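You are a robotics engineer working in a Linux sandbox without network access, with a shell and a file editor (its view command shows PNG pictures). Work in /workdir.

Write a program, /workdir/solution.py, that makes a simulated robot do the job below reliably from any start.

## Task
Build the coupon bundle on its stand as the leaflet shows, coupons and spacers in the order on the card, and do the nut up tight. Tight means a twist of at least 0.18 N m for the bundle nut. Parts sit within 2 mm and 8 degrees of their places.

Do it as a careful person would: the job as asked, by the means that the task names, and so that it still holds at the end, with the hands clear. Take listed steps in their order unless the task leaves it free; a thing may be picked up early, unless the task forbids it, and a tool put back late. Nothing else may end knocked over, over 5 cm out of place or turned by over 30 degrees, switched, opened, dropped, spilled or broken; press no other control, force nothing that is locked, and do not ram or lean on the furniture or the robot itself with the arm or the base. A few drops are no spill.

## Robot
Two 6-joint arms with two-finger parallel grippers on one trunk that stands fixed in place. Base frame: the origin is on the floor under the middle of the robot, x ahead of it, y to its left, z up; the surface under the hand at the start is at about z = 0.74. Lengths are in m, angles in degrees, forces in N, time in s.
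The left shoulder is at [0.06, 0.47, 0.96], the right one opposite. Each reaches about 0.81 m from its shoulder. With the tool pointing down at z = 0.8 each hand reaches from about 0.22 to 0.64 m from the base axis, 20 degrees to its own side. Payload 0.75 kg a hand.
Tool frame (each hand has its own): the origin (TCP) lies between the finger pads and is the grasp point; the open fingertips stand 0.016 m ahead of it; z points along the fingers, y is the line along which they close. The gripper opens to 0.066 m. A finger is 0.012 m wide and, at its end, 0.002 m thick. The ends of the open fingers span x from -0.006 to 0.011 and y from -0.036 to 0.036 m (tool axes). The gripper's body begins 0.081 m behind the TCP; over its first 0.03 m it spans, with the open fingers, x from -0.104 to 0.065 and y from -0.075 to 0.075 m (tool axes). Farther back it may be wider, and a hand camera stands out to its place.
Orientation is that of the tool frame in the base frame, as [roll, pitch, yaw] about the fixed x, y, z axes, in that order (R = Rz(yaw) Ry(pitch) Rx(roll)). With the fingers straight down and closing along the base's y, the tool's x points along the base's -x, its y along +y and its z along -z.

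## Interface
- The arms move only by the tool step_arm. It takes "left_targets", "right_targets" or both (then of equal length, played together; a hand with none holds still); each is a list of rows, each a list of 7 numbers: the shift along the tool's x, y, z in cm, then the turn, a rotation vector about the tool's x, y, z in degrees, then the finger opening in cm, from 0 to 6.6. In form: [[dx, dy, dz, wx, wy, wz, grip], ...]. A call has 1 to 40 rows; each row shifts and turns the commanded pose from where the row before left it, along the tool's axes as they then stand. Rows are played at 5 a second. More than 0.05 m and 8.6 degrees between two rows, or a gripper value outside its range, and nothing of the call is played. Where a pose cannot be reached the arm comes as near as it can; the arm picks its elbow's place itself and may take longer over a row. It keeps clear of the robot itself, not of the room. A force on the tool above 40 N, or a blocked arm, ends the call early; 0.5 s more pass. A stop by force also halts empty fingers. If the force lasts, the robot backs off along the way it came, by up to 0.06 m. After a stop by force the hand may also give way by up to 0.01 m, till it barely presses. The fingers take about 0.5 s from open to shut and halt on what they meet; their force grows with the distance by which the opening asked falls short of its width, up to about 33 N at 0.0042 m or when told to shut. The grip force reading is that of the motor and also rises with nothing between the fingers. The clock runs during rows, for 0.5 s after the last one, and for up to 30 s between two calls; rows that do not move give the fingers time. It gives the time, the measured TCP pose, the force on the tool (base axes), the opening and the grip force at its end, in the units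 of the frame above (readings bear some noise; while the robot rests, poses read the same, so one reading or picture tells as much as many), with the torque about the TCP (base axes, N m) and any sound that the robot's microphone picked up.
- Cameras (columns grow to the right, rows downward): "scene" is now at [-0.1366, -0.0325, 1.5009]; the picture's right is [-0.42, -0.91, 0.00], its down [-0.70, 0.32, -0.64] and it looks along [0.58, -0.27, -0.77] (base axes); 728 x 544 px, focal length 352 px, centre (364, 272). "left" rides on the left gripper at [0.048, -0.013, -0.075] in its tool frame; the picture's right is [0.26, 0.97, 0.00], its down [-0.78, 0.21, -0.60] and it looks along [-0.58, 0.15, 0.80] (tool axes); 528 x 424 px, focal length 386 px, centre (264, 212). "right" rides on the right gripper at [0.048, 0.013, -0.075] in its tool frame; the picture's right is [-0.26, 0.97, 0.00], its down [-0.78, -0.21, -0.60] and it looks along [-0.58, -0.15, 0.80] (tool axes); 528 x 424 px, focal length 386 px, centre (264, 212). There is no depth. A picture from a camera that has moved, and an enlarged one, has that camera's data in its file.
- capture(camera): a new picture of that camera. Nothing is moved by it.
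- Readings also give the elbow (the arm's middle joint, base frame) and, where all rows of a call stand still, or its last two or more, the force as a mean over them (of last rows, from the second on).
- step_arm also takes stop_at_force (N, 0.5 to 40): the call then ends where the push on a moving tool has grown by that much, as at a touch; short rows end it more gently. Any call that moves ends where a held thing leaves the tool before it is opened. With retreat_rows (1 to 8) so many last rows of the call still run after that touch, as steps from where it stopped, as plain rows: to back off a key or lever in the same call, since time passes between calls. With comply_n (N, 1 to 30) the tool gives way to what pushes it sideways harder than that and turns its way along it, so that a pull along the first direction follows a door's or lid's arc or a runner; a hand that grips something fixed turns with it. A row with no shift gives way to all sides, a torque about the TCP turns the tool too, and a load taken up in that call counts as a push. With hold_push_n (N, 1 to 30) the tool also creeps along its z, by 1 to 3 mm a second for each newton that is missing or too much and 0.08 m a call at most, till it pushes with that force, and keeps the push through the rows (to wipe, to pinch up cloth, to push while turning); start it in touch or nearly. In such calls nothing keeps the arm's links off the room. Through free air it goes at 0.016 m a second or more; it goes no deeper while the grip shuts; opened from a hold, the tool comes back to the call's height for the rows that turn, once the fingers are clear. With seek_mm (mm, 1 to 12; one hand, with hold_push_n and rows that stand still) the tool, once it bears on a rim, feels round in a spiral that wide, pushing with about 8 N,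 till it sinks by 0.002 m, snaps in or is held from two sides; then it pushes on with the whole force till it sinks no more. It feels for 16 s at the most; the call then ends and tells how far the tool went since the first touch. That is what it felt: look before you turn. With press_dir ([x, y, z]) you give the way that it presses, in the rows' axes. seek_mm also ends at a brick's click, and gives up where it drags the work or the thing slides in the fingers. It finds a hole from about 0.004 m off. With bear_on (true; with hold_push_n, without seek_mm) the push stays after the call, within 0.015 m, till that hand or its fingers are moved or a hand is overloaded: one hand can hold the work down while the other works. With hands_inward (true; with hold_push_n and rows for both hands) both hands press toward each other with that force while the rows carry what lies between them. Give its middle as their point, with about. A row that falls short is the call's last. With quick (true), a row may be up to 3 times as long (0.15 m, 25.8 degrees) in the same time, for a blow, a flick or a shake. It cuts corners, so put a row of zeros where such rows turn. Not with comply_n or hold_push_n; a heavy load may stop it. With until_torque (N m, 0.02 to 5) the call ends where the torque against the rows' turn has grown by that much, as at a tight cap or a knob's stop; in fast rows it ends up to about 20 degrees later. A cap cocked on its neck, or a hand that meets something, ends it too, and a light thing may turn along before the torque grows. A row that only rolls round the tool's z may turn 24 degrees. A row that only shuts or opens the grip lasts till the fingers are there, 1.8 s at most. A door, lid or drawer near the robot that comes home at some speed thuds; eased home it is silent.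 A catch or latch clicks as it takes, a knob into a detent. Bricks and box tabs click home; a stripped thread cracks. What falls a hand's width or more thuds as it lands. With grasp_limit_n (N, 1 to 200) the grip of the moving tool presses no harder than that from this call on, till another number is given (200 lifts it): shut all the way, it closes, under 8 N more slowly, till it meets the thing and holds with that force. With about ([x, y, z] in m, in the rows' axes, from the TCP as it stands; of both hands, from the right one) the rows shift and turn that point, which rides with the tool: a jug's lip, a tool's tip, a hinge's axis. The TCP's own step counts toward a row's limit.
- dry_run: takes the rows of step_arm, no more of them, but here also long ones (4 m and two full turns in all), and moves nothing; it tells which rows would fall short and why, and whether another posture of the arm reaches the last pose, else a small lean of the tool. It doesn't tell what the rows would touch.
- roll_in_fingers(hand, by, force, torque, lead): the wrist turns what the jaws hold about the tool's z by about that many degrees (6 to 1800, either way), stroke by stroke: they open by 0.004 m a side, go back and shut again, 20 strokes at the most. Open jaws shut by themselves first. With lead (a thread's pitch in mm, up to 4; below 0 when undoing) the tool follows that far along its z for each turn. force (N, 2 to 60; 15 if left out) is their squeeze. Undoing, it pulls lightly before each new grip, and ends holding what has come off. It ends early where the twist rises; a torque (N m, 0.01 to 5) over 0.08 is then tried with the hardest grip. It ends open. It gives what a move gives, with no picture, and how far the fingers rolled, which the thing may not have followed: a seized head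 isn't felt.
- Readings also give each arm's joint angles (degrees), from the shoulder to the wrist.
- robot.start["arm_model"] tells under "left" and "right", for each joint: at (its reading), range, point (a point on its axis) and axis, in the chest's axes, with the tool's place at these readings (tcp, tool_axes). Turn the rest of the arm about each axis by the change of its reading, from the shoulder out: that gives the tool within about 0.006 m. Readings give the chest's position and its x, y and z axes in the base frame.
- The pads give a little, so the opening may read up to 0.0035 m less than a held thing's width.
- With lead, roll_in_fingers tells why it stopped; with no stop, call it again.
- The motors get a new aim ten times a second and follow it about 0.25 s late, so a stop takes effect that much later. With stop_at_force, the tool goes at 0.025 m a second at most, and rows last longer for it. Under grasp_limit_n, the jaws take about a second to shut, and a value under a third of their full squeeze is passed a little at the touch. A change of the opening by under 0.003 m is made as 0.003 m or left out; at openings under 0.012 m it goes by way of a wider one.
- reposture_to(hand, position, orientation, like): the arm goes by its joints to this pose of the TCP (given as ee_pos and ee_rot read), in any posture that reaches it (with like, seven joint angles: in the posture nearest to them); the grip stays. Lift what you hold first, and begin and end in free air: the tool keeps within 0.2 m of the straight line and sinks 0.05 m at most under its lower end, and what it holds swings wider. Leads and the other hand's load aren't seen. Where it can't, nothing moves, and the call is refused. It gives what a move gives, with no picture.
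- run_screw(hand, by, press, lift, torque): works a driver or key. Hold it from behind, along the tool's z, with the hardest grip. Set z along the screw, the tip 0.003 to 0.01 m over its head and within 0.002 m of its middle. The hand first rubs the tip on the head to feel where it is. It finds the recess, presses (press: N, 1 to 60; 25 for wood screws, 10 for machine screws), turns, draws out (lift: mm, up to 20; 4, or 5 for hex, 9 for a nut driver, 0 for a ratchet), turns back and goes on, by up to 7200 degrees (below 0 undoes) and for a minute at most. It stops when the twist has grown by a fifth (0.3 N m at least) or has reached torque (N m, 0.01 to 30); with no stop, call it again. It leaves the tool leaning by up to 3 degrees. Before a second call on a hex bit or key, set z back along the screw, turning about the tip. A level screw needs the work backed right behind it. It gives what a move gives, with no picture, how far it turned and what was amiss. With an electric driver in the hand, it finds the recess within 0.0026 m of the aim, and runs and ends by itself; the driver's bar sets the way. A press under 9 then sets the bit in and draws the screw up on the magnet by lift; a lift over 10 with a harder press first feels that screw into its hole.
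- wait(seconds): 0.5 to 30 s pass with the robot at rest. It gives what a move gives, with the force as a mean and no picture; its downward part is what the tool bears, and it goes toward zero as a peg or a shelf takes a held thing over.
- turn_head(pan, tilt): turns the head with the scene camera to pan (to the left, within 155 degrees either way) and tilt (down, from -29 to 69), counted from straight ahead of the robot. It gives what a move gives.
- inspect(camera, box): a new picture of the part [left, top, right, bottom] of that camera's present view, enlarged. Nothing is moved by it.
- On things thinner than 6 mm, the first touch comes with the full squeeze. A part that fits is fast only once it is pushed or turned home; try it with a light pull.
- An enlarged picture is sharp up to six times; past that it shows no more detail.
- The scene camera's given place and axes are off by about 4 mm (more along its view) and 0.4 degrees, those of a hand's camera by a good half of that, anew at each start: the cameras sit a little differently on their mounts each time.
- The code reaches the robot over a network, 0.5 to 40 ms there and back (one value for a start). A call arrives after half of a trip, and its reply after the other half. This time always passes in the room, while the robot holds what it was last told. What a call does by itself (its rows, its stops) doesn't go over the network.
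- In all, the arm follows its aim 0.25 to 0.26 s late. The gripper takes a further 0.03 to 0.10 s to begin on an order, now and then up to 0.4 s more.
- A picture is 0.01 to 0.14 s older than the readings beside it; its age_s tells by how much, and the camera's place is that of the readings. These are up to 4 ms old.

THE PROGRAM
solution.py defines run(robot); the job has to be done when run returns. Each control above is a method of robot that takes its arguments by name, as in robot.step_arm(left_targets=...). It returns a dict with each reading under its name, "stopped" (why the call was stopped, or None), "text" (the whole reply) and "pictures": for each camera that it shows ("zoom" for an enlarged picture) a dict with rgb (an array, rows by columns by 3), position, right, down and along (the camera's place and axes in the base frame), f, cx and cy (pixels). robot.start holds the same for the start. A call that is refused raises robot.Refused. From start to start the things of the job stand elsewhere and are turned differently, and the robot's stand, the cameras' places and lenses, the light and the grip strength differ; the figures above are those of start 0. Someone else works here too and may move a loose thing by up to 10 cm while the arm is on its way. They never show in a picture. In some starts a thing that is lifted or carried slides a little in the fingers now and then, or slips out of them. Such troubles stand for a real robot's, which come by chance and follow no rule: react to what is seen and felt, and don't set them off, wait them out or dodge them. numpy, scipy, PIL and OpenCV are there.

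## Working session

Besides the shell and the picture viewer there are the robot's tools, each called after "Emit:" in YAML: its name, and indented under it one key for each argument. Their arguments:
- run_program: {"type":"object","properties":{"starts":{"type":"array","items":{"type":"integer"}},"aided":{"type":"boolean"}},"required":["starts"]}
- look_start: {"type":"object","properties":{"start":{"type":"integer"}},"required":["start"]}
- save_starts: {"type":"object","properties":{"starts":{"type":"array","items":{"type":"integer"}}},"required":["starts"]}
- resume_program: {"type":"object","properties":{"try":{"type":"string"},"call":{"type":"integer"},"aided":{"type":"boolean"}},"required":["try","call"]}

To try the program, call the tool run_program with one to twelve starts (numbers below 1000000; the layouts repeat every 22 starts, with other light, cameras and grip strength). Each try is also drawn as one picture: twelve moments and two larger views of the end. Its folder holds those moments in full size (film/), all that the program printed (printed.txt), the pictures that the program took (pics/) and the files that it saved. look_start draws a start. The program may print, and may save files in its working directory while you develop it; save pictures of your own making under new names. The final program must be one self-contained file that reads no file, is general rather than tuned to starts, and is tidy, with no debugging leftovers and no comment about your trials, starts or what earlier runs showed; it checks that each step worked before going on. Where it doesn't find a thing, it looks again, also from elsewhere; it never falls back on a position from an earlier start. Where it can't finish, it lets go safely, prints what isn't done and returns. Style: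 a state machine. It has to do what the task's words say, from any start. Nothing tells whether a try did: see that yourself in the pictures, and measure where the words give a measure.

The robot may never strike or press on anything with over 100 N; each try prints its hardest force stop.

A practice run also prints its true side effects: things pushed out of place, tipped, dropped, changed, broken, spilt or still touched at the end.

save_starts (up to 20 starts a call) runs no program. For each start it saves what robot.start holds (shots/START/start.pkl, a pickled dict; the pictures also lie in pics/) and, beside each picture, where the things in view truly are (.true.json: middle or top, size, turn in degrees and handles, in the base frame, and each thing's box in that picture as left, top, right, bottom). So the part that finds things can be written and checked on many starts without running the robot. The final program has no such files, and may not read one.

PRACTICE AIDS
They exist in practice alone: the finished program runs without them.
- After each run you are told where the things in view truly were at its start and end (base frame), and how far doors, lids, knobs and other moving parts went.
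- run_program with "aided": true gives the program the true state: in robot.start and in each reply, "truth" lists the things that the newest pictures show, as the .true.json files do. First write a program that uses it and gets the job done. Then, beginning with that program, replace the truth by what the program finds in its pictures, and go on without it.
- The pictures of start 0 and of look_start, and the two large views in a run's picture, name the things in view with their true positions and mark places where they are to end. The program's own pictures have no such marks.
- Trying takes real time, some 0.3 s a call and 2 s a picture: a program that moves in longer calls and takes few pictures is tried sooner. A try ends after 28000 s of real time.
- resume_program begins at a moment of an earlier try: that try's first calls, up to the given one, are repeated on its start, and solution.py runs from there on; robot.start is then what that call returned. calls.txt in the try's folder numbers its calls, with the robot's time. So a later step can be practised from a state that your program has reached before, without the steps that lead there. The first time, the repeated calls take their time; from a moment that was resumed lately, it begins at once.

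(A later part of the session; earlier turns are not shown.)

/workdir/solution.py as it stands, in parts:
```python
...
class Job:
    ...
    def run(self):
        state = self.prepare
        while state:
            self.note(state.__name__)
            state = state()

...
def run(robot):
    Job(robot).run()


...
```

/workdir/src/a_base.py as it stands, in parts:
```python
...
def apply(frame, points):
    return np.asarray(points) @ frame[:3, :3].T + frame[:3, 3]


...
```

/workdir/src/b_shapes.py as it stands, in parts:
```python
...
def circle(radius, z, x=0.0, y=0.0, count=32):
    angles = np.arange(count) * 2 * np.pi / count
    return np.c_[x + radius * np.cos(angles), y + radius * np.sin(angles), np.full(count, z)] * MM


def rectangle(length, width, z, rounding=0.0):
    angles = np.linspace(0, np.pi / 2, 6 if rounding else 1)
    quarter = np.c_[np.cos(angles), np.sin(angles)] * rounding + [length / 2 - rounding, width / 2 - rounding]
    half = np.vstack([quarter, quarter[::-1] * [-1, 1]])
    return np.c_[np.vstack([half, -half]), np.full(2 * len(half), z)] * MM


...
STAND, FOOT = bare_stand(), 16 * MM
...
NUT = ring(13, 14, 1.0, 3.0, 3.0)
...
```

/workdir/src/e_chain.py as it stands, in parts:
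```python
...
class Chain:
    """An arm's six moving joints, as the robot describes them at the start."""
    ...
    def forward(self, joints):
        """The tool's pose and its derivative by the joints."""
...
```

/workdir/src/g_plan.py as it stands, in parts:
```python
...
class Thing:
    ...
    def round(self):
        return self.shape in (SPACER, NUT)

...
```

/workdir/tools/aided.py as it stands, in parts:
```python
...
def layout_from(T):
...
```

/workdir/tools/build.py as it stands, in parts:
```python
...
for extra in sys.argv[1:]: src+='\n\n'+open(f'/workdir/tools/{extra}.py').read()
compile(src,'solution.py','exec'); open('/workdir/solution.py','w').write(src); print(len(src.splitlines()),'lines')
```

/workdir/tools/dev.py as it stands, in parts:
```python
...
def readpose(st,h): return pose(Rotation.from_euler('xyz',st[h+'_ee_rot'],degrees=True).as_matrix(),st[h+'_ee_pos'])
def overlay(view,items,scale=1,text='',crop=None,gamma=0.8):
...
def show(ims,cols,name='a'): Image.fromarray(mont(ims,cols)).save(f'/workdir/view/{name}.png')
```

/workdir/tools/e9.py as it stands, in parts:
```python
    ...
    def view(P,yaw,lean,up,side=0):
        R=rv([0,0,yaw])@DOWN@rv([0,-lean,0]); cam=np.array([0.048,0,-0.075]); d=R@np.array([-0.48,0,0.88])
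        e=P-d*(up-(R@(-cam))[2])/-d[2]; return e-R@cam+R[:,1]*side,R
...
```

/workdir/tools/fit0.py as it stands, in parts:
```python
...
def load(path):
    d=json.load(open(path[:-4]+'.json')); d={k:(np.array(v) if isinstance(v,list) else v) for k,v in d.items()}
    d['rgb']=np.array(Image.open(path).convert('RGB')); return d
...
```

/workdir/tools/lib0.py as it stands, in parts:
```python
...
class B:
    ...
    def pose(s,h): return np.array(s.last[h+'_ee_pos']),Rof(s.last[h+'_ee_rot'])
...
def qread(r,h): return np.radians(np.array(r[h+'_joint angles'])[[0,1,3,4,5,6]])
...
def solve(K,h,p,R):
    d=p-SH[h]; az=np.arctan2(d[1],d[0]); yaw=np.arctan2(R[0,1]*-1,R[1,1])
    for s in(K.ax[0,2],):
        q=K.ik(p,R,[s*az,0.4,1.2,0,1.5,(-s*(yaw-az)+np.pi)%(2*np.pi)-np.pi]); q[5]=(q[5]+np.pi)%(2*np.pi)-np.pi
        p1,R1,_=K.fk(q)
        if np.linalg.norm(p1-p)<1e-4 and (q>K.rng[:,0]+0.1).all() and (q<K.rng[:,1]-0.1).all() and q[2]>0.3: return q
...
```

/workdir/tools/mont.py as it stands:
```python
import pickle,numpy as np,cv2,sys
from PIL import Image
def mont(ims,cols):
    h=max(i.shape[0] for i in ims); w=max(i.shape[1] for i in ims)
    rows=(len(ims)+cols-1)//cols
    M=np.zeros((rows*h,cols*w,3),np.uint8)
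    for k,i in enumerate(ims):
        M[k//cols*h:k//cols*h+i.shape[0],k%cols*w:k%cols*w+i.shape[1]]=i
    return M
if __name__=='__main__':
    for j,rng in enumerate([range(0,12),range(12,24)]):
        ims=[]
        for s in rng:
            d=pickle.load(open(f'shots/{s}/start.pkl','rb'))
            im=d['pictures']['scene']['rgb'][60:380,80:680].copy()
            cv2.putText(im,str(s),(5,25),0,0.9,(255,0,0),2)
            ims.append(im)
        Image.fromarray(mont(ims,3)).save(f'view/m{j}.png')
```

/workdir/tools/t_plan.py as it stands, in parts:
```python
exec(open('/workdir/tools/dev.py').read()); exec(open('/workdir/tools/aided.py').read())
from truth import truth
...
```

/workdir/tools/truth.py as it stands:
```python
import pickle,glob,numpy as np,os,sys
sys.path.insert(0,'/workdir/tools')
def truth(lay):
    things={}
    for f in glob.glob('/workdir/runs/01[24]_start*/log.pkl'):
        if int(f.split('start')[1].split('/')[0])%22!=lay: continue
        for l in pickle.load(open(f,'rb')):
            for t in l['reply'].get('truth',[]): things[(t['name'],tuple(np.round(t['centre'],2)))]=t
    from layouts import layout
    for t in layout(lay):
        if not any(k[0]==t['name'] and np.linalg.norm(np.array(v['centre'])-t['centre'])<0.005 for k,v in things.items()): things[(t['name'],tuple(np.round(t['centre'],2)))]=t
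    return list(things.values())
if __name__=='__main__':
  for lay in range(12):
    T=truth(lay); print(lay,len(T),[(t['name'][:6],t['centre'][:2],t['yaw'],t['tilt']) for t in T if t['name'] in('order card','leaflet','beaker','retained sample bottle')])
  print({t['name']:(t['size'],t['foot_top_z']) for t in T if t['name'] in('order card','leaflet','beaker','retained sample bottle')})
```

Emit:
run_program:
  starts: [1,7]
  aided: true

```text
start 1: the program ran to its end; ended at 36 s after 32 calls; force stops 0; side effects: cb stand is still touched; picture: runs/015_start1/film.png
truly, at the start (base frame, m): coupon stand middle [0.59, -0.106, 0.798], turned -104.0 degrees; end plate middle [0.493, 0.016, 0.756], turned -6.0 degrees; plastic spacer middle [0.577, -0.252, 0.744], turned 101.0 degrees; copper coupon middle [0.417, 0.067, 0.756], turned -5.0 degrees; brass spacer middle [0.598, -0.32, 0.744], turned -115.0 degrees; bronze coupon middle [0.504, 0.148, 0.756], turned -3.0 degrees; brass spacer middle [0.616, -0.237, 0.744], turned 175.0 degrees; brass coupon middle [0.42, 0.111, 0.756], turned -6.0 degrees; plastic spacer middle [0.681, -0.29, 0.744], turned 143.0 degrees; blued steel coupon middle [0.496, 0.06, 0.756], turned -4.0 degrees; steel spacer middle [0.624, -0.534, 0.744], turned -24.0 degrees; cast iron coupon middle [0.413, 0.023, 0.756], turned -7.0 degrees; steel spacer middle [0.437, -0.302, 0.747], turned 125.0 degrees; aluminium coupon middle [0.5, 0.104, 0.756], turned -5.0 degrees; plastic spacer middle [0.432, -0.201, 0.744], turned -50.0 degrees; end plate middle [0.424, 0.154, 0.756], turned -4.0 degrees
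truly, at the end (base frame, m): coupon stand middle [0.532, -0.09, 0.799], turned -58.0 degrees; end plate middle [0.493, 0.016, 0.756], turned -6.0 degrees; copper coupon middle [0.417, 0.067, 0.756], turned -5.0 degrees; bronze coupon middle [0.504, 0.148, 0.756], turned -3.0 degrees; brass coupon middle [0.42, 0.111, 0.756], turned -6.0 degrees; blued steel coupon middle [0.496, 0.06, 0.756], turned -4.0 degrees; cast iron coupon middle [0.413, 0.023, 0.756], turned -7.0 degrees; aluminium coupon middle [0.5, 0.104, 0.756], turned -5.0 degrees; plastic spacer middle [0.432, -0.201, 0.744], turned -50.0 degrees; end plate middle [0.424, 0.154, 0.756], turned -4.0 degrees; bundle nut middle [0.468, -0.101, 0.747], turned 121.0 degrees; ribbed board middle [0.458, 0.085, 0.747], turned -95.0 degrees; order card middle [0.743, 0.121, 0.873], turned -69.0 degrees; spacer board middle [0.501, -0.384, 0.743], turned -82.0 degrees; leaflet middle [0.842, -0.301, 0.873], turned -96.0 degrees
   0.0 prepare
   0.0 left True [ 45.81 -13.77 -70.67]
   4.4 right True [ 46.39  12.33 -72.73]
   8.0 survey
   9.1 16 parts
   9.1 fetch_stand
   9.1 right to [0.27 0.  ] cost 2.437115336630109
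  13.2 stand 0.76 [12.39  2.79  5.73 -1.93 -4.63  0.91]
  13.2 offsets [-0.53  0.05  0.09  3.77  2.36  2.62]
  16.1 stand 0.76 [0.87 2.13 0.75 1.39 0.3  0.8 ]
  16.1 offsets [-0.76 -0.12  0.34  4.11  2.46 -0.47]
  19.1 stand 0.82 [-0.81  0.84 -0.45  0.17  0.1   0.12]
  19.1 offsets [-0.8  -0.11  0.37  4.16  2.37 -0.7 ]
  26.4 stud 0.0051
  33.8 lift False [[-0.02 -4.68 -2.47  0.08 -0.38  0.1 ]
 [ 0.27  2.43  1.31  0.09  0.26  0.38]]
Traceback (most recent call last):
  File "solution.py", line 1120, in run
    try: Job(rec).run()
         ~~~~~~~~~~~~^^
  File "solution.py", line 873, in run
    state = state()
  File "solution.py", line 967, in fetch_stand
    arm.travel(shift(0, 0, 0.025) @ spot @ inv(held), things, (STAND, held), 0.1)
    ~~~~~~~~~~^^^^^^^^^^^^^^^^^^^^^^^^^^^^^^^^^^^^^^^^^^^^^^^^^^^^^^^^^^^^^^^^^^^
  File "solution.py", line 667, in travel
    self.trace(frames + [goal], speed)
    ~~~~~~~~~~^^^^^^^^^^^^^^^^^^^^^^^^
  File "solution.py", line 634, in trace
    self.follow([moved(corners[leg], steps[leg] * (share - leg)) for leg, share in zip(legs, at)], free)
    ~~~~~~~~~~~^^^^^^^^^^^^^^^^^^^^^^^^^^^^^^^^^^^^^^^^^^^^^^^^^^^^^^^^^^^^^^^^^^^^^^^^^^^^^^^^^^^^^^^^^
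  File "solution.py", line 621, in follow
    self.play(rows + self.still(1))
    ~~~~~~~~~^^^^^^^^^^^^^^^^^^^^^^
  File "solution.py", line 594, in play
    raise Setback(f'the {self.side} arm stopped: {reply["stopped"]}')
<run_path>.Setback: the right arm stopped: stopped in row 6 (right hand): the arm was blocked; the commanded pose is now the measured one

cpu 3 wall 46 calls 32

start 7: the program ran to its end; ended at 243 s after 166 calls; force stops 0; side effects: none; picture: runs/015_start7/film.png
truly, at the start (base frame, m): coupon stand middle [0.335, 0.129, 0.798], turned -30.0 degrees; end plate middle [0.616, 0.242, 0.756], turned 10.0 degrees; plastic spacer middle [0.396, -0.171, 0.744], turned 21.0 degrees; copper coupon middle [0.53, 0.271, 0.756], turned 11.0 degrees; brass spacer middle [0.435, -0.091, 0.744], turned -150.0 degrees; bronze coupon middle [0.592, 0.372, 0.756], turned 13.0 degrees; brass spacer middle [0.458, 0.148, 0.744], turned 63.0 degrees; brass coupon middle [0.521, 0.314, 0.756], turned 10.0 degrees; plastic spacer middle [0.553, 0.025, 0.744], turned 46.0 degrees; blued steel coupon middle [0.608, 0.286, 0.756], turned 12.0 degrees; steel spacer middle [0.445, -0.261, 0.744], turned 156.0 degrees; cast iron coupon middle [0.538, 0.227, 0.756], turned 9.0 degrees; steel spacer middle [0.589, -0.05, 0.744], turned 170.0 degrees; aluminium coupon middle [0.6, 0.329, 0.756], turned 11.0 degrees; end plate middle [0.513, 0.357, 0.756], turned 12.0 degrees; bundle nut middle [0.397, -0.232, 0.747], turned -70.0 degrees
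truly, at the end (base frame, m): coupon stand middle [0.311, 0.003, 0.798], turned -90.0 degrees; end plate middle [0.311, 0.003, 0.76], turned 90.0 degrees; copper coupon middle [0.311, 0.003, 0.771], turned 91.0 degrees; bronze coupon middle [0.592, 0.372, 0.756], turned 13.0 degrees; brass spacer middle [0.458, 0.148, 0.744], turned 63.0 degrees; brass coupon middle [0.521, 0.314, 0.756], turned 10.0 degrees; plastic spacer middle [0.553, 0.025, 0.744], turned 46.0 degrees; blued steel coupon middle [0.608, 0.286, 0.756], turned 12.0 degrees; steel spacer middle [0.445, -0.261, 0.744], turned 156.0 degrees; cast iron coupon middle [0.538, 0.227, 0.756], turned 9.0 degrees; steel spacer middle [0.589, -0.05, 0.744], turned 170.0 degrees; aluminium coupon middle [0.6, 0.329, 0.756], turned 11.0 degrees; plastic spacer middle [0.505, 0.091, 0.744], turned -7.0 degrees; end plate middle [0.513, 0.357, 0.756], turned 12.0 degrees; bundle nut middle [0.397, -0.232, 0.747], turned -70.0 degrees; spacer board middle [0.51, -0.1, 0.743], turned -90.0 degrees
ast [ 0.24 -0.95 92.52]
 130.5 low [ 0.22 -1.15 22.24] 20.999999999999936 16.0
 135.7 check
 135.7 stand 0.82 [ 0.26  0.01  0.15 -0.06 -0.02  0.07]
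 135.7 seat 0.0 [0. 0. 0. 0. 0. 0.]
 135.7 choose
 135.7 plastic spacer right [ 0.4  -0.17  0.74] lean 14 cost 1.7
 135.7 pick
 143.3 part 0.69 [ 0.15  1.03 -0.82  0.06 -0.75  1.61]
 148.8 at part [ 0.27 -0.32 -0.05  0.12 -0.18 -0.05]
 151.7 held 0.49 [ 0.34 -0.11 -0.14  0.33 -0.96  0.11] 0.0132
 151.7 align
 154.3 held 0.58 [-0.03 -0.05  0.05  0.21 -0.07 -0.18] 0.0132
 154.3 stand 0.71 [ 3.54 -1.05 -0.69 -0.26 -0.04  0.06]
 154.3 thread
 156.5 near [ -2.     1.77 125.73]
 157.8 hover [ -0.43   0.58 119.24]
 157.8 set [ -0.43   0.58 119.24]
 159.6 in [  0.42   0.01 108.66]
 161.6 past [ 0.17 -0.39 94.08]
 163.7 low [ 0.01 -0.49 55.33] 54.999999999999964 20.0
 168.7 check
 168.7 stand 0.72 [ 0.29 -0.78  0.16 -0.35 -0.06 -0.02]
 168.7 seat 0.0 [0. 0. 0. 0. 0. 0.]
 168.7 choose
 168.7 copper coupon left [0.53 0.27 0.75] lean 10 cost 0.9
 168.7 pick
 176.3 part 0.78 [-4.49  0.12 -0.36 -0.18  0.07  0.1 ]
 180.9 at part [-0.42 -0.42 -0.18  0.23 -0.08 -0.5 ]
 184.2 held 0.77 [ 0.9  -0.22 -1.13  0.43  0.87  0.13] 0.0497
 184.2 align
 188.1 held 0.76 [-0.06  0.    0.18  0.1  -0.11  0.08] 0.0497
 188.1 stand 0.74 [-3.28  0.56  0.74  0.02  0.04 -0.06]
 188.1 thread
 190.4 near [ -0.98   0.7  124.78]
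 191.3 hover [ -1.28  -0.   118.59]
 192.2   fix [ -1.01  -1.35 115.58]
 193.2   fix [ -0.2   -1.55 121.55]
 194.1 set [  0.28  -0.7  120.45]
 196.1 in [ -0.7   -1.08 106.3 ]
 197.9 past [ 0.19 -0.72 91.73]
 200.6 low [-0.09 -0.54 31.16] 30.999999999999943 28.0
 205.8 check
 205.8 stand 0.72 [ 0.1   0.15  0.15  0.03 -0.02  0.07]
 205.8 seat 0.93 [ 0.43  0.42  0.06  0.07 -0.04  0.27]
 205.8 choose
 205.8 brass spacer right [ 0.43 -0.09  0.74] lean 14 cost 1.7
 205.8 pick
 214.0 part 0.65 [ 0.12  1.29 -1.24  0.23 -0.63  3.32]
 221.0 at part [-0.51 -0.05 -0.16 -0.31  0.27  0.32]
 223.9 held 0.64 [ 0.84 -0.03  3.05 -0.09  0.07 -0.03] 0.0132
 223.9 align
 226.6 held 0.66 [-0.02 -0.01  0.08 -0.16 -0.09 -0.41] 0.0132
 226.6 stand 0.7 [ 3.24 -1.34 -0.85 -0.32 -0.05  0.09]
 226.6 thread
 228.9 near [  0.16   0.28 125.24]
 230.2 hover [ -0.52   0.68 119.34]
 231.1 set [  0.66   0.13 117.93]
 232.9 in [  0.42  -0.54 107.85]
 234.7 past [ 0.03 -0.34 93.37]
 237.2 low [-0.2  -0.4  41.64] 40.99999999999995 31.0
 242.4 check
 242.4 stand 0.71 [-0.1  -0.3   0.2  -0.25  0.03 -0.01]
 242.4 seat 0.0 [0. 0. 0. 0. 0. 0.]
cpu 16 wall 344 calls 166
```

```bash
cd /workdir; head -45 runs/015_start7/printed.txt; cat > tools/rec.py <<'E'
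exec(open('/workdir/tools/dev.py').read())
def loadrec(run):
    start,log=pickle.load(open(f'/workdir/runs/{run}/rec.pkl','rb'))
    fs=iter([f for f in sorted(glob.glob(f'/workdir/runs/{run}/pics/*.png'),key=lambda f:int(os.path.basename(f).split('_')[0])) if not os.path.basename(f).startswith('000')])
    for name,kw,r in log:
        if isinstance(r,dict):
            for c,p in r['pictures'].items(): p['file']=next(fs)
    return start,log
if __name__=='__main__' and len(sys.argv)>3 and sys.argv[0].endswith('rec.py'):
    start,log=loadrec(sys.argv[1])
    for i,(name,kw,r) in enumerate(log):
        if isinstance(r,str): print(i,name,r); continue
        if 'time' in r and float(sys.argv[2])<=r['time']<=float(sys.argv[3]):
            h='left' if 'left_targets' in kw or kw.get('hand')=='left' else 'right'
            if h+'_ee_pos' in r: print(i+1,r['time'],name,h[0],len(kw.get(h+'_targets',[])),r[h+'_ee_pos'],r[h+'_ee_rot'],'F',r[h+'_contact_force'],'M',r[h+'_moment'],r[h+'_gripper_width'],r[h+'_grasp_force'],r['stopped'] or '',[l for l in r['text'].split('\n') if not l.startswith(('left_','right_','time','chest','head','truth'))] if len(sys.argv)>4 else '')
            else: print(i+1,r['time'],name,[p['file'].split('/')[-1] for p in r['pictures'].values()])
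E
python3 tools/rec.py 015_start1 22 40 v
```

```text
   0.0 prepare
   0.0 left True [ 48.86 -13.95 -76.73]
   3.0 right True [ 48.11  12.69 -75.33]
   7.5 survey
   8.8 16 parts
   8.8 fetch_stand
   8.8 left to [0.31 0.  ] cost 0.11765684857509605
  12.8 stand 0.79 [ 2.13 -3.08  2.65 -0.9  -0.54  1.1 ]
  12.8 offsets [ 0.01  0.07  0.05 -0.12  0.88 -0.24]
  16.9 stand 0.74 [ 0.02  1.46  0.41  0.24 -0.16 -0.19]
  16.9 offsets [-0.02  0.11  0.07 -0.03  0.65 -0.82]
  20.3 stand 0.71 [-0.69  0.83  0.27  0.32  0.09  0.13]
  20.3 offsets [-0.04  0.05  0.17  0.03  0.49 -1.12]
  33.5 stud 0.0051
  36.7 lift True [[-0.02 -3.67 -2.37 -0.01 -0.05  0.11]
 [ 0.2   1.96  1.82  0.14  0.15  0.31]]
  42.4 down [-0.73  2.73  0.26  0.45  0.1   0.05]
  48.5 stand 0.77 [-0.47  2.76  0.56 -0.3  -0.18  0.04]
  48.5 offsets [-0.01  0.14  0.05  0.02  0.61 -1.09]
  52.5 stand 0.79 [ 0.16  0.35  0.01  0.06 -0.14  0.11]
  52.5 offsets [-0.01  0.12  0.09  0.05  0.59 -1.15]
  56.0 stand 0.57 [ 2.91  4.67 -8.28 -0.51  0.4  -0.22]
  56.0 offsets [ 0.09 -0.5   0.96 -0.06  0.42  0.08]
  62.6 stand 0.84 [-1.78 -3.73  0.35  0.05  0.1   0.21]
  62.6 offsets [ 0.03 -0.14  0.44 -0.07  0.5  -0.59]
  71.3 stand 0.67 [ 4.51 -4.92 -0.18 -0.54 -0.55 -0.33]
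  71.3 offsets [-0.   -0.03  0.07  0.73 -0.24  0.26]
  75.3 stand 0.76 [-0.95  2.48  0.04 -0.02  0.33 -0.26]
  75.3 offsets [-0.08  0.09 -0.11  0.72 -0.2  -1.32]
  78.5 stand 0.73 [-0.55 -0.71  0.17  0.02  0.25 -0.03]
  78.5 offsets [-0.06 -0.01  0.07  0.63 -0.33 -1.09]
  85.2 stand 0.74 [ 1.62 -1.35  0.53 -0.61 -0.18 -0.16]
  85.2 offsets [-0.06  0.05  0.01  0.73 -0.53 -1.11]
  88.7 stand 0.76 [ 1.36  1.28 -0.61  0.03 -0.37  0.01]
  88.7 offsets [-0.05 -0.08  0.24  0.71 -0.72 -1.04]
  88.7 choose
  88.7 end plate left [0.62 0.24 0.75] lean 20 cost 2.4
  88.7 pick
  96.0 part 0.76 [-3.47  2.34  1.27 -0.11  0.21  0.12]
 101.1 at part [ 0.71  0.26  0.05 -0.04 -0.09 -0.09]
 104.0 held 0.81 [-0.85 -0.21  0.81  0.01 -0.14 -0.25] 0.0567
 104.0 align
 107.8 held 0.8 [ 0.07 -0.02 -0.04  0.03  0.03  0.01] 0.0567
 107.8 stand 0.79 [-3.23 -0.39  1.04 -0.05 -0.05 -0.19]
 107.8 thread
22 22.2 step_arm r 2 [0.5628, -0.123, 0.9078] [-175.1, 25.4, -130.4] F [-2.8, -2.2, -0.2] M [0.0, -0.02, 0.04] 0.026 0.1  ["right joints allow a turn about the tool's z of: [190.0, -160.0]"]
23 23.9 step_arm r 6 [0.5808, -0.1041, 0.8844] [-175.1, 25.8, -130.6] F [-3.5, -3.4, 0.9] M [0.02, -0.03, 0.04] 0.026 0.1  ["right joints allow a turn about the tool's z of: [190.0, -160.0]"]
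24 25.2 step_arm r 4 [0.5867, -0.0973, 0.8646] [-175.2, 25.5, -130.6] F [-3.3, -2.1, 0.8] M [-0.05, 0.0, 0.02] 0.026 0.0  ["right joints allow a turn about the tool's z of: [190.0, -160.0]"]
25 26.4 step_arm r 2 [0.5867, -0.0966, 0.8645] [-175.3, 25.6, -131.0] F [-4.3, -3.7, 2.7] M [-0.06, 0.09, 0.03] 0.0051 33.5  ["right joints allow a turn about the tool's z of: [190.0, -160.0]"]
26 27.7 step_arm r 4 [0.5828, -0.0991, 0.877] [-176.0, 23.4, -131.7] F [-0.9, -0.8, -6.6] M [0.0, -0.02, 0.03] 0.0051 33.1  ["right joints allow a turn about the tool's z of: [180.0, -160.0]"]
27 29.0 step_arm r 4 [0.5844, -0.0992, 0.8782] [-175.5, 23.7, -131.4] F [1.6, 0.8, -6.8] M [-0.07, -0.01, 0.01] 0.0051 32.8  ["right joints allow a turn about the tool's z of: [190.0, -160.0]"]
28 30.3 step_arm r 4 [0.5845, -0.0981, 0.8792] [-175.8, 24.0, -131.5] F [2.9, 1.8, -7.7] M [0.01, 0.02, 0.0] 0.0051 33.7  ["right joints allow a turn about the tool's z of: [190.0, -160.0]"]
29 31.2 step_arm r 2 [0.5848, -0.0981, 0.8773] [-175.7, 24.1, -131.5] F [6.3, 4.3, -7.8] M [-0.07, 0.02, -0.06] 0.0051 32.6  ["right joints allow a turn about the tool's z of: [190.0, -160.0]"]
30 32.5 step_arm r 4 [0.5842, -0.0989, 0.8781] [-175.7, 23.9, -131.5] F [2.8, 2.3, -8.6] M [-0.02, -0.03, 0.03] 0.0051 32.8  ["right joints allow a turn about the tool's z of: [190.0, -160.0]"]
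31 33.8 step_arm r 4 [0.5861, -0.0977, 0.8827] [-175.5, 24.4, -131.3] F [6.0, 4.8, -8.4] M [-0.02, 0.06, 0.02] 0.0051 32.6  ["right joints allow a turn about the tool's z of: [190.0, -160.0]"]
32 35.6 step_arm r 20 [0.529, -0.08, 0.8645] [-176.2, 21.5, -129.3] F [-6.2, -1.6, 0.3] M [-0.1, 0.0, -0.08] 0.0053 32.7 stopped in row 6 (right hand): the arm was blocked; the commanded pose is now the measured one ["right joints allow a turn about the tool's z of: [180.0, -160.0]", 'stops so far: 1', 'stopped in row 6 (right hand): the arm was blocked; the commanded pose is now the measured one']
```

View /workdir/runs/015_start7/film.png

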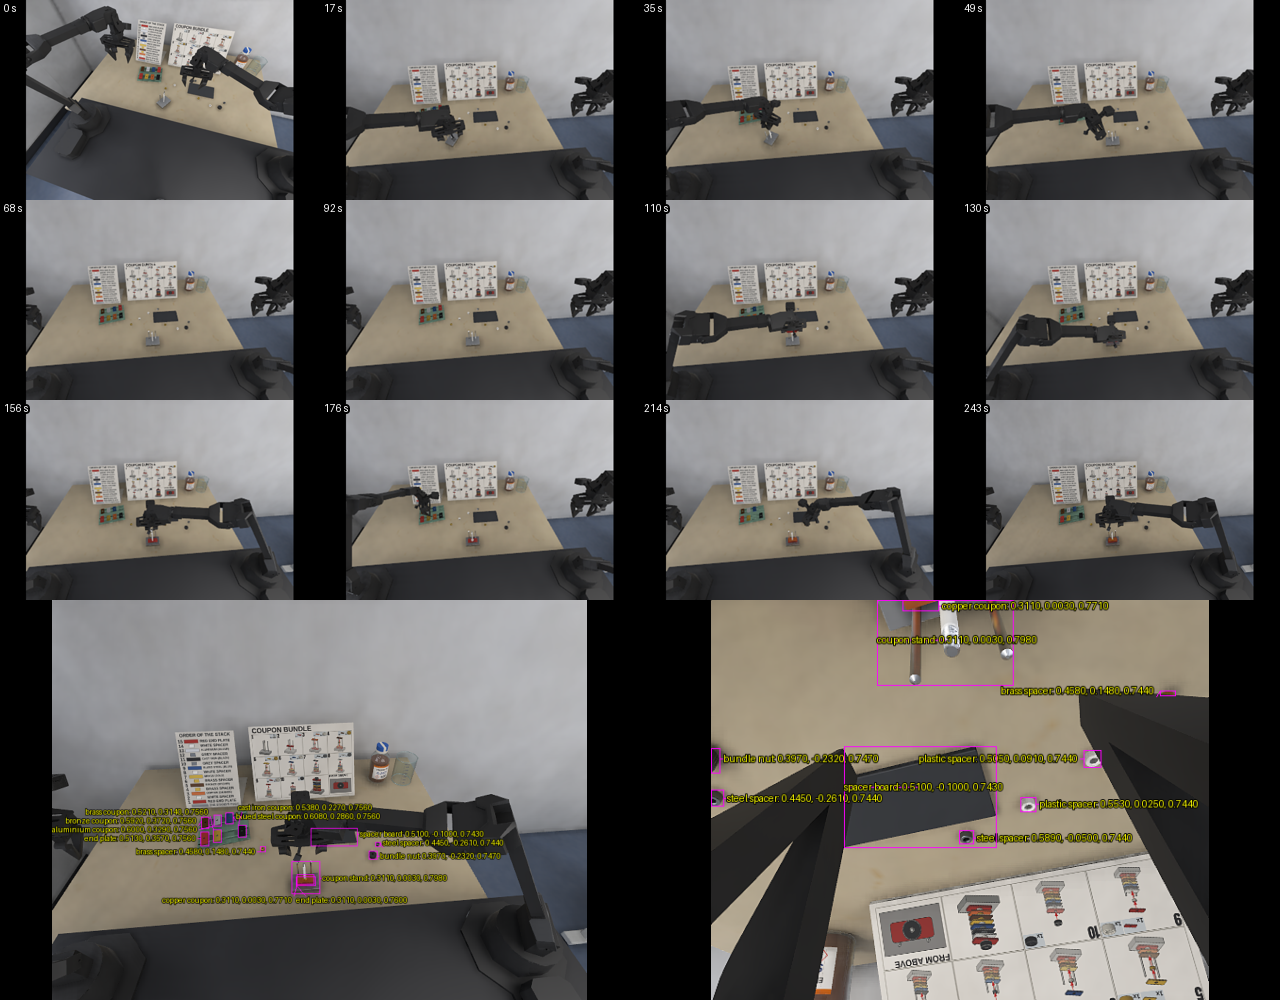

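```bash
cd /workdir; cat > tools/t_track.py <<'E'
exec(open('/workdir/tools/rec.py').read())
from lib0 import qread
def track(run):
    start,log=loadrec(run); out=[]
    K={h:Chain(start['arm_model'][h],np.array(start['chest position'])) for h in('left','right')}; cmd={h:readpose(start,h) for h in K}
    for i,(name,kw,r) in enumerate(log):
        if isinstance(r,str): continue
        if name=='reposture_to': cmd[kw['hand']]=pose(Rotation.from_euler('xyz',kw['orientation'],degrees=True).as_matrix(),kw['position'])
        for h in K:
            if name=='step_arm' and h+'_targets' in kw:
                for row in kw[h+'_targets']: cmd[h]=cmd[h]@pose(Rotation.from_rotvec(row[3:6],degrees=True).as_matrix(),np.array(row[:3])/100)
                T=readpose(r,h)
                if r['stopped']: cmd[h]=T
                q=K[h].solve(T,qread(r,h)); qc=K[h].solve(cmd[h],q); J=K[h].forward(q)[1]
                out.append(dict(i=i+1,t=r['time'],h=h,q=q,qc=qc,tau=J.T@np.r_[r[h+'_contact_force'],r[h+'_moment']],T=T,r=r,J=J))
    return out
if __name__=='__main__':
    for o in track(sys.argv[1]):
        if float(sys.argv[2])<=o['t']<=float(sys.argv[3]): print(o['i'],o['t'],o['h'][0],'z %.4f'%o['T'][2,3],'q',np.degrees(o['q']).round(1),'e',np.degrees(o['qc']-o['q']).round(2),'tau',o['tau'].round(2))
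E
python3 tools/t_track.py 015_start1 22 40;  python3 tools/t_track.py 015_start7 32 45
```

```text
22 22.2 r z 0.9078 q [ 34.   38.3  65.4   2.4  50.6 -15.6] e [ 0.24 -0.88 -0.61 -0.02 -0.48  0.52] tau [-0.09  0.29  0.95 -0.07  0.64 -0.04]
23 23.9 r z 0.8844 q [ 34.6  45.4  57.    2.1  51.5 -14.6] e [ 0.28 -0.35 -1.6  -0.06  0.32  0.61] tau [-0.45 -0.25  0.79 -0.14  0.75 -0.04]
24 25.2 r z 0.8646 q [ 34.8  49.1  53.8   2.   51.3 -14.4] e [ 0.24 -0.67 -0.97 -0.01 -0.5   0.58] tau [ 0.14 -0.12  0.69 -0.02  0.66 -0.04]
25 26.4 r z 0.8645 q [ 34.9  49.1  53.8   1.9  51.2 -13.9] e [ 0.16 -0.72 -0.91  0.11 -0.42  0.07] tau [-0.31 -1.1   0.48 -0.09  0.89 -0.02]
26 27.7 r z 0.8770 q [ 34.9  48.9  51.    1.6  56.4 -13.2] e [ 0.21 -3.17 -1.3  -0.12 -0.73  0.34] tau [-0.05  4.31  2.74 -0.07  0.73 -0.03]
27 29.0 r z 0.8782 q [ 34.9  48.9  51.    1.3  56.1 -13.2] e [-0.11 -3.79 -1.25  0.23 -0.88 -0.36] tau [-0.16  4.25  2.18 -0.13  0.26 -0.03]
28 30.3 r z 0.8792 q [ 34.9  48.9  50.9   1.7  55.9 -13.4] e [-0.28 -4.16 -0.82  0.11 -0.9  -0.27] tau [-0.13  4.69  2.12 -0.05  0.02  0.01]
29 31.2 r z 0.8773 q [ 34.9  48.9  51.2   1.6  55.5 -13.3] e [-0.31 -4.58 -0.44 -0.03 -0.53 -0.34] tau [-0.15  4.44  1.21 -0.08 -0.69  0.04]
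30 32.5 r z 0.8781 q [ 34.9  48.8  51.3   1.5  55.8 -13.3] e [-0.3  -4.78 -1.54  0.02 -0.4  -0.35] tau [ 0.2   5.21  2.38 -0.03  0.03 -0.04]
31 33.8 r z 0.8827 q [ 34.9  48.8  50.6   1.5  56.  -13.4] e [-0.3  -5.1  -0.92  0.13 -0.98 -0.23] tau [ 0.31  4.88  1.48  0.07 -0.63 -0.01]
32 35.6 r z 0.8645 q [ 39.7  43.2  63.8   0.4  51.2 -10.5] e [0. 0. 0. 0. 0. 0.] tau [1.59 0.43 1.54 0.37 1.12 0.05]
28 32.4 l z 0.8600 q [51.  24.6 95.1 -0.  60.  22.1] e [-0.04 -0.85 -0.88  0.17 -0.13 -0.22] tau [ 0.57  0.    0.32  0.17  0.2  -0.01]
29 33.5 l z 0.8599 q [51.1 24.6 95.1  0.2 59.7 22.1] e [-0.07 -0.82 -0.95 -0.11  0.12 -0.21] tau [-0.22 -0.17  0.08 -0.08  0.15  0.03]
30 34.9 l z 0.8780 q [51.1 23.1 93.6  0.4 64.2 22.1] e [-0.09 -2.71 -1.53 -0.12  0.33  0.  ] tau [ 0.09  3.37  2.07  0.01 -0.04  0.01]
31 35.8 l z 0.8847 q [51.  22.5 93.2  0.4 64.7 22.1] e [-0.   -2.6  -1.29 -0.29 -0.02  0.12] tau [ 0.46  3.17  1.44  0.22 -0.35  0.02]
32 36.7 l z 0.8871 q [51.1 22.3 93.   0.2 64.7 22.2] e [ 0.18 -2.67 -1.15 -0.16 -0.33  0.19] tau [ 0.05  3.39  2.14  0.03  0.03 -0.01]
33 39.7 l z 0.8822 q [ 62.1  41.   61.5  -0.   77.5 -26.5] e [ 0.24 -0.84 -1.92 -0.12  0.22 -0.29] tau [-0.03  3.74  2.89  0.07  0.73  0.03]
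34 41.4 l z 0.8602 q [ 62.1  42.3  63.6  -0.1  74.1 -26.6] e [ 0.25 -0.55 -0.88  0.11 -0.4  -0.29] tau [-1.03 -4.11 -1.69 -0.44  0.57 -0.  ]
35 42.4 l z 0.8603 q [ 62.2  42.3  63.6  -0.1  74.1 -26.6] e [ 0.19 -0.39 -1.45  0.27 -0.42 -0.26] tau [ 0.07 -0.49  1.15 -0.02  1.29  0.05]
36 43.5 l z 0.8618 q [ 62.2  42.3  63.2  -0.   73.8 -26.6] e [ 0.16 -0.42 -1.09  0.18 -0.12 -0.27] tau [-0.18  0.19  0.76 -0.03  0.59  0.03]
```

```bash
cd /workdir; cat > tools/t_map.py <<'E'
exec(open('/workdir/tools/dev.py').read()); exec(open('/workdir/tools/aided.py').read())
from truth import truth
def draw(L,text='',extra=()):
    im=np.full((250,400,3),235,np.uint8); px=lambda P:np.c_[200-(P[:,1]+0.12)*360,250-(P[:,0]-0.17)*360].round().astype(np.int32)
    for y in(.47,-.47):
        cv2.circle(im,tuple(px(np.array([[.06,y]]))[0]),int(.57*360),(150,150,255),1,cv2.LINE_AA)
    for (sh,f),c in [(t,(150,190,150)) for t in L.trays]+[((p.shape,p.pose),(0,0,0) if p.shape is NUT else (200,80,0)) for p in L.parts]+[((STAND,L.stand),(60,60,200))]+[(e,(255,0,255)) for e in extra]:
        cv2.fillConvexPoly(im,cv2.convexHull(px(apply(f,sh.corners))),c)
    cv2.putText(im,text,(3,12),0,0.45,(0,0,0)); cv2.rectangle(im,(0,0),(399,249),(0,0,0)); return im
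if __name__=='__main__':
    ims=[]
    for lay in range(22):
        L=layout_from(truth(lay)); d=[norm(L.stand[:2,3]-[.06,y]) for y in(.47,-.47)]
        if min(d)>0.565: ims.append(draw(L,f'{lay}: {d[0]:.3f} {d[1]:.3f}'))
    show(ims,4)
E
python3 tools/t_map.py
```

```text
(no output)
```

View /workdir/view/a.png

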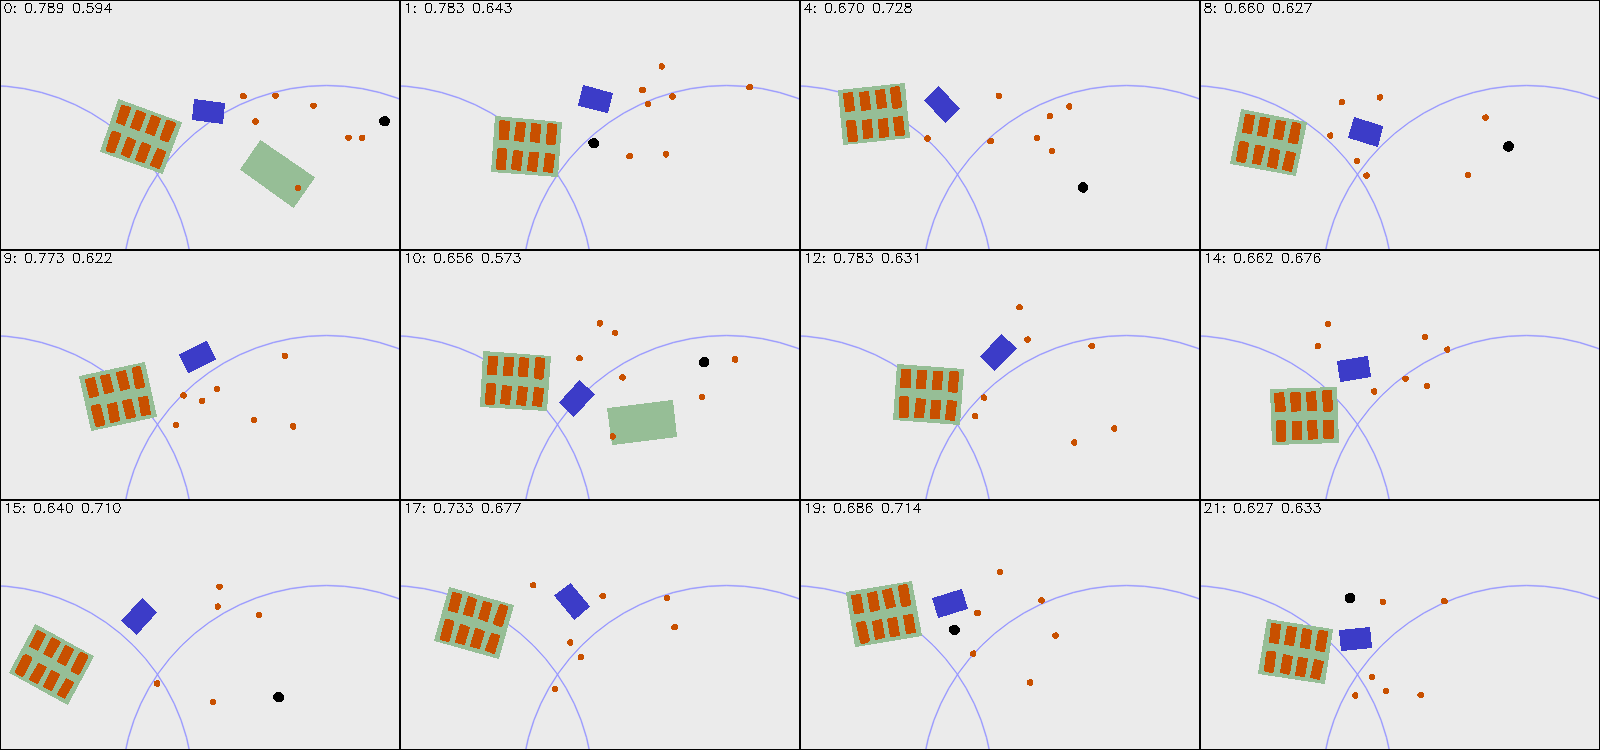

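```bash
cd /workdir; cat > tools/replay.py <<'E'
"""replay.py RUN t0 t1 [filter] : replays a recorded try through the code in the run's folder (or src) and draws the fits"""
import sys,os,io,contextlib
exec(open('/workdir/tools/rec.py').read().split("if __name__")[0])
class End(BaseException): pass
class Replay:
    class Refused(Exception): pass
    def __init__(s,run): s.start,s.log=loadrec(run); s.i=0; s.t=0
    def __getattr__(s,name):
        def call(**kw):
            if s.i>=len(s.log) or s.t>s.t1: raise End
            n,k,r=s.log[s.i]; s.i+=1
            if n!=name: print('MISMATCH',s.i,n,name); raise End
            if isinstance(r,str): raise s.Refused(r)
            s.t=r.get('time',s.t)
            return {**r,'pictures':{c:{**p,'rgb':np.array(Image.open(p['file']).convert('RGB'))} for c,p in r['pictures'].items()}}
        return call
def fits_of(run,t1=1e9,verbose=False):
    cache=f'/workdir/runs/{run}/fits.pkl'
    G={'__name__':'sol'}; code=[f for f in(f'/workdir/runs/{run}/solution.py','/workdir/solution.py') if os.path.exists(f)][0]
    exec(compile(open(code).read(),code,'exec'),G); rp=Replay(run); rp.t1=t1; F=[]; old=G['locate']
    def locate(view,shape,guesses,*a,**k):
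        f=old(view,shape,guesses,*a,**k); view.edge_maps=None
        fr=sys._getframe(1); F.append(dict(t=rp.t,view=view,shape=shape,guess=guesses[0],fit=f,by=fr.f_code.co_name+'<'+fr.f_back.f_code.co_name,args=a)); return f
    G['locate']=locate; job=G['Job'](rp)
    with contextlib.redirect_stdout(sys.stdout if verbose else io.StringIO()):
        try: job.run()
        except End: pass
        except Exception as e: print('EXC',repr(e),file=sys.stderr)
    return F,job,G
if __name__=='__main__':
    F,job,G=fits_of(sys.argv[1],float(sys.argv[3])); key=sys.argv[4] if len(sys.argv)>4 else ''
    F=[f for f in F if float(sys.argv[2])<=f['t']<=float(sys.argv[3]) and any(k in f['by'] for k in key.split(','))][:20]
    sc=0.75 if len(F)>9 else 1
    show([overlay(f['view'],[(f['shape'],f['fit'].pose)],sc*528/f['view'].size[0],f"{f['t']} {f['by']} {f['fit'].score:.2f}") for f in F],4 if len(F)>9 else 3)
E
ls runs/015_start7; python3 tools/replay.py 015_start7 90 250
```

```text
calls.txt
film
film.png
pics
printed.txt
rec.pkl
solution.py
```

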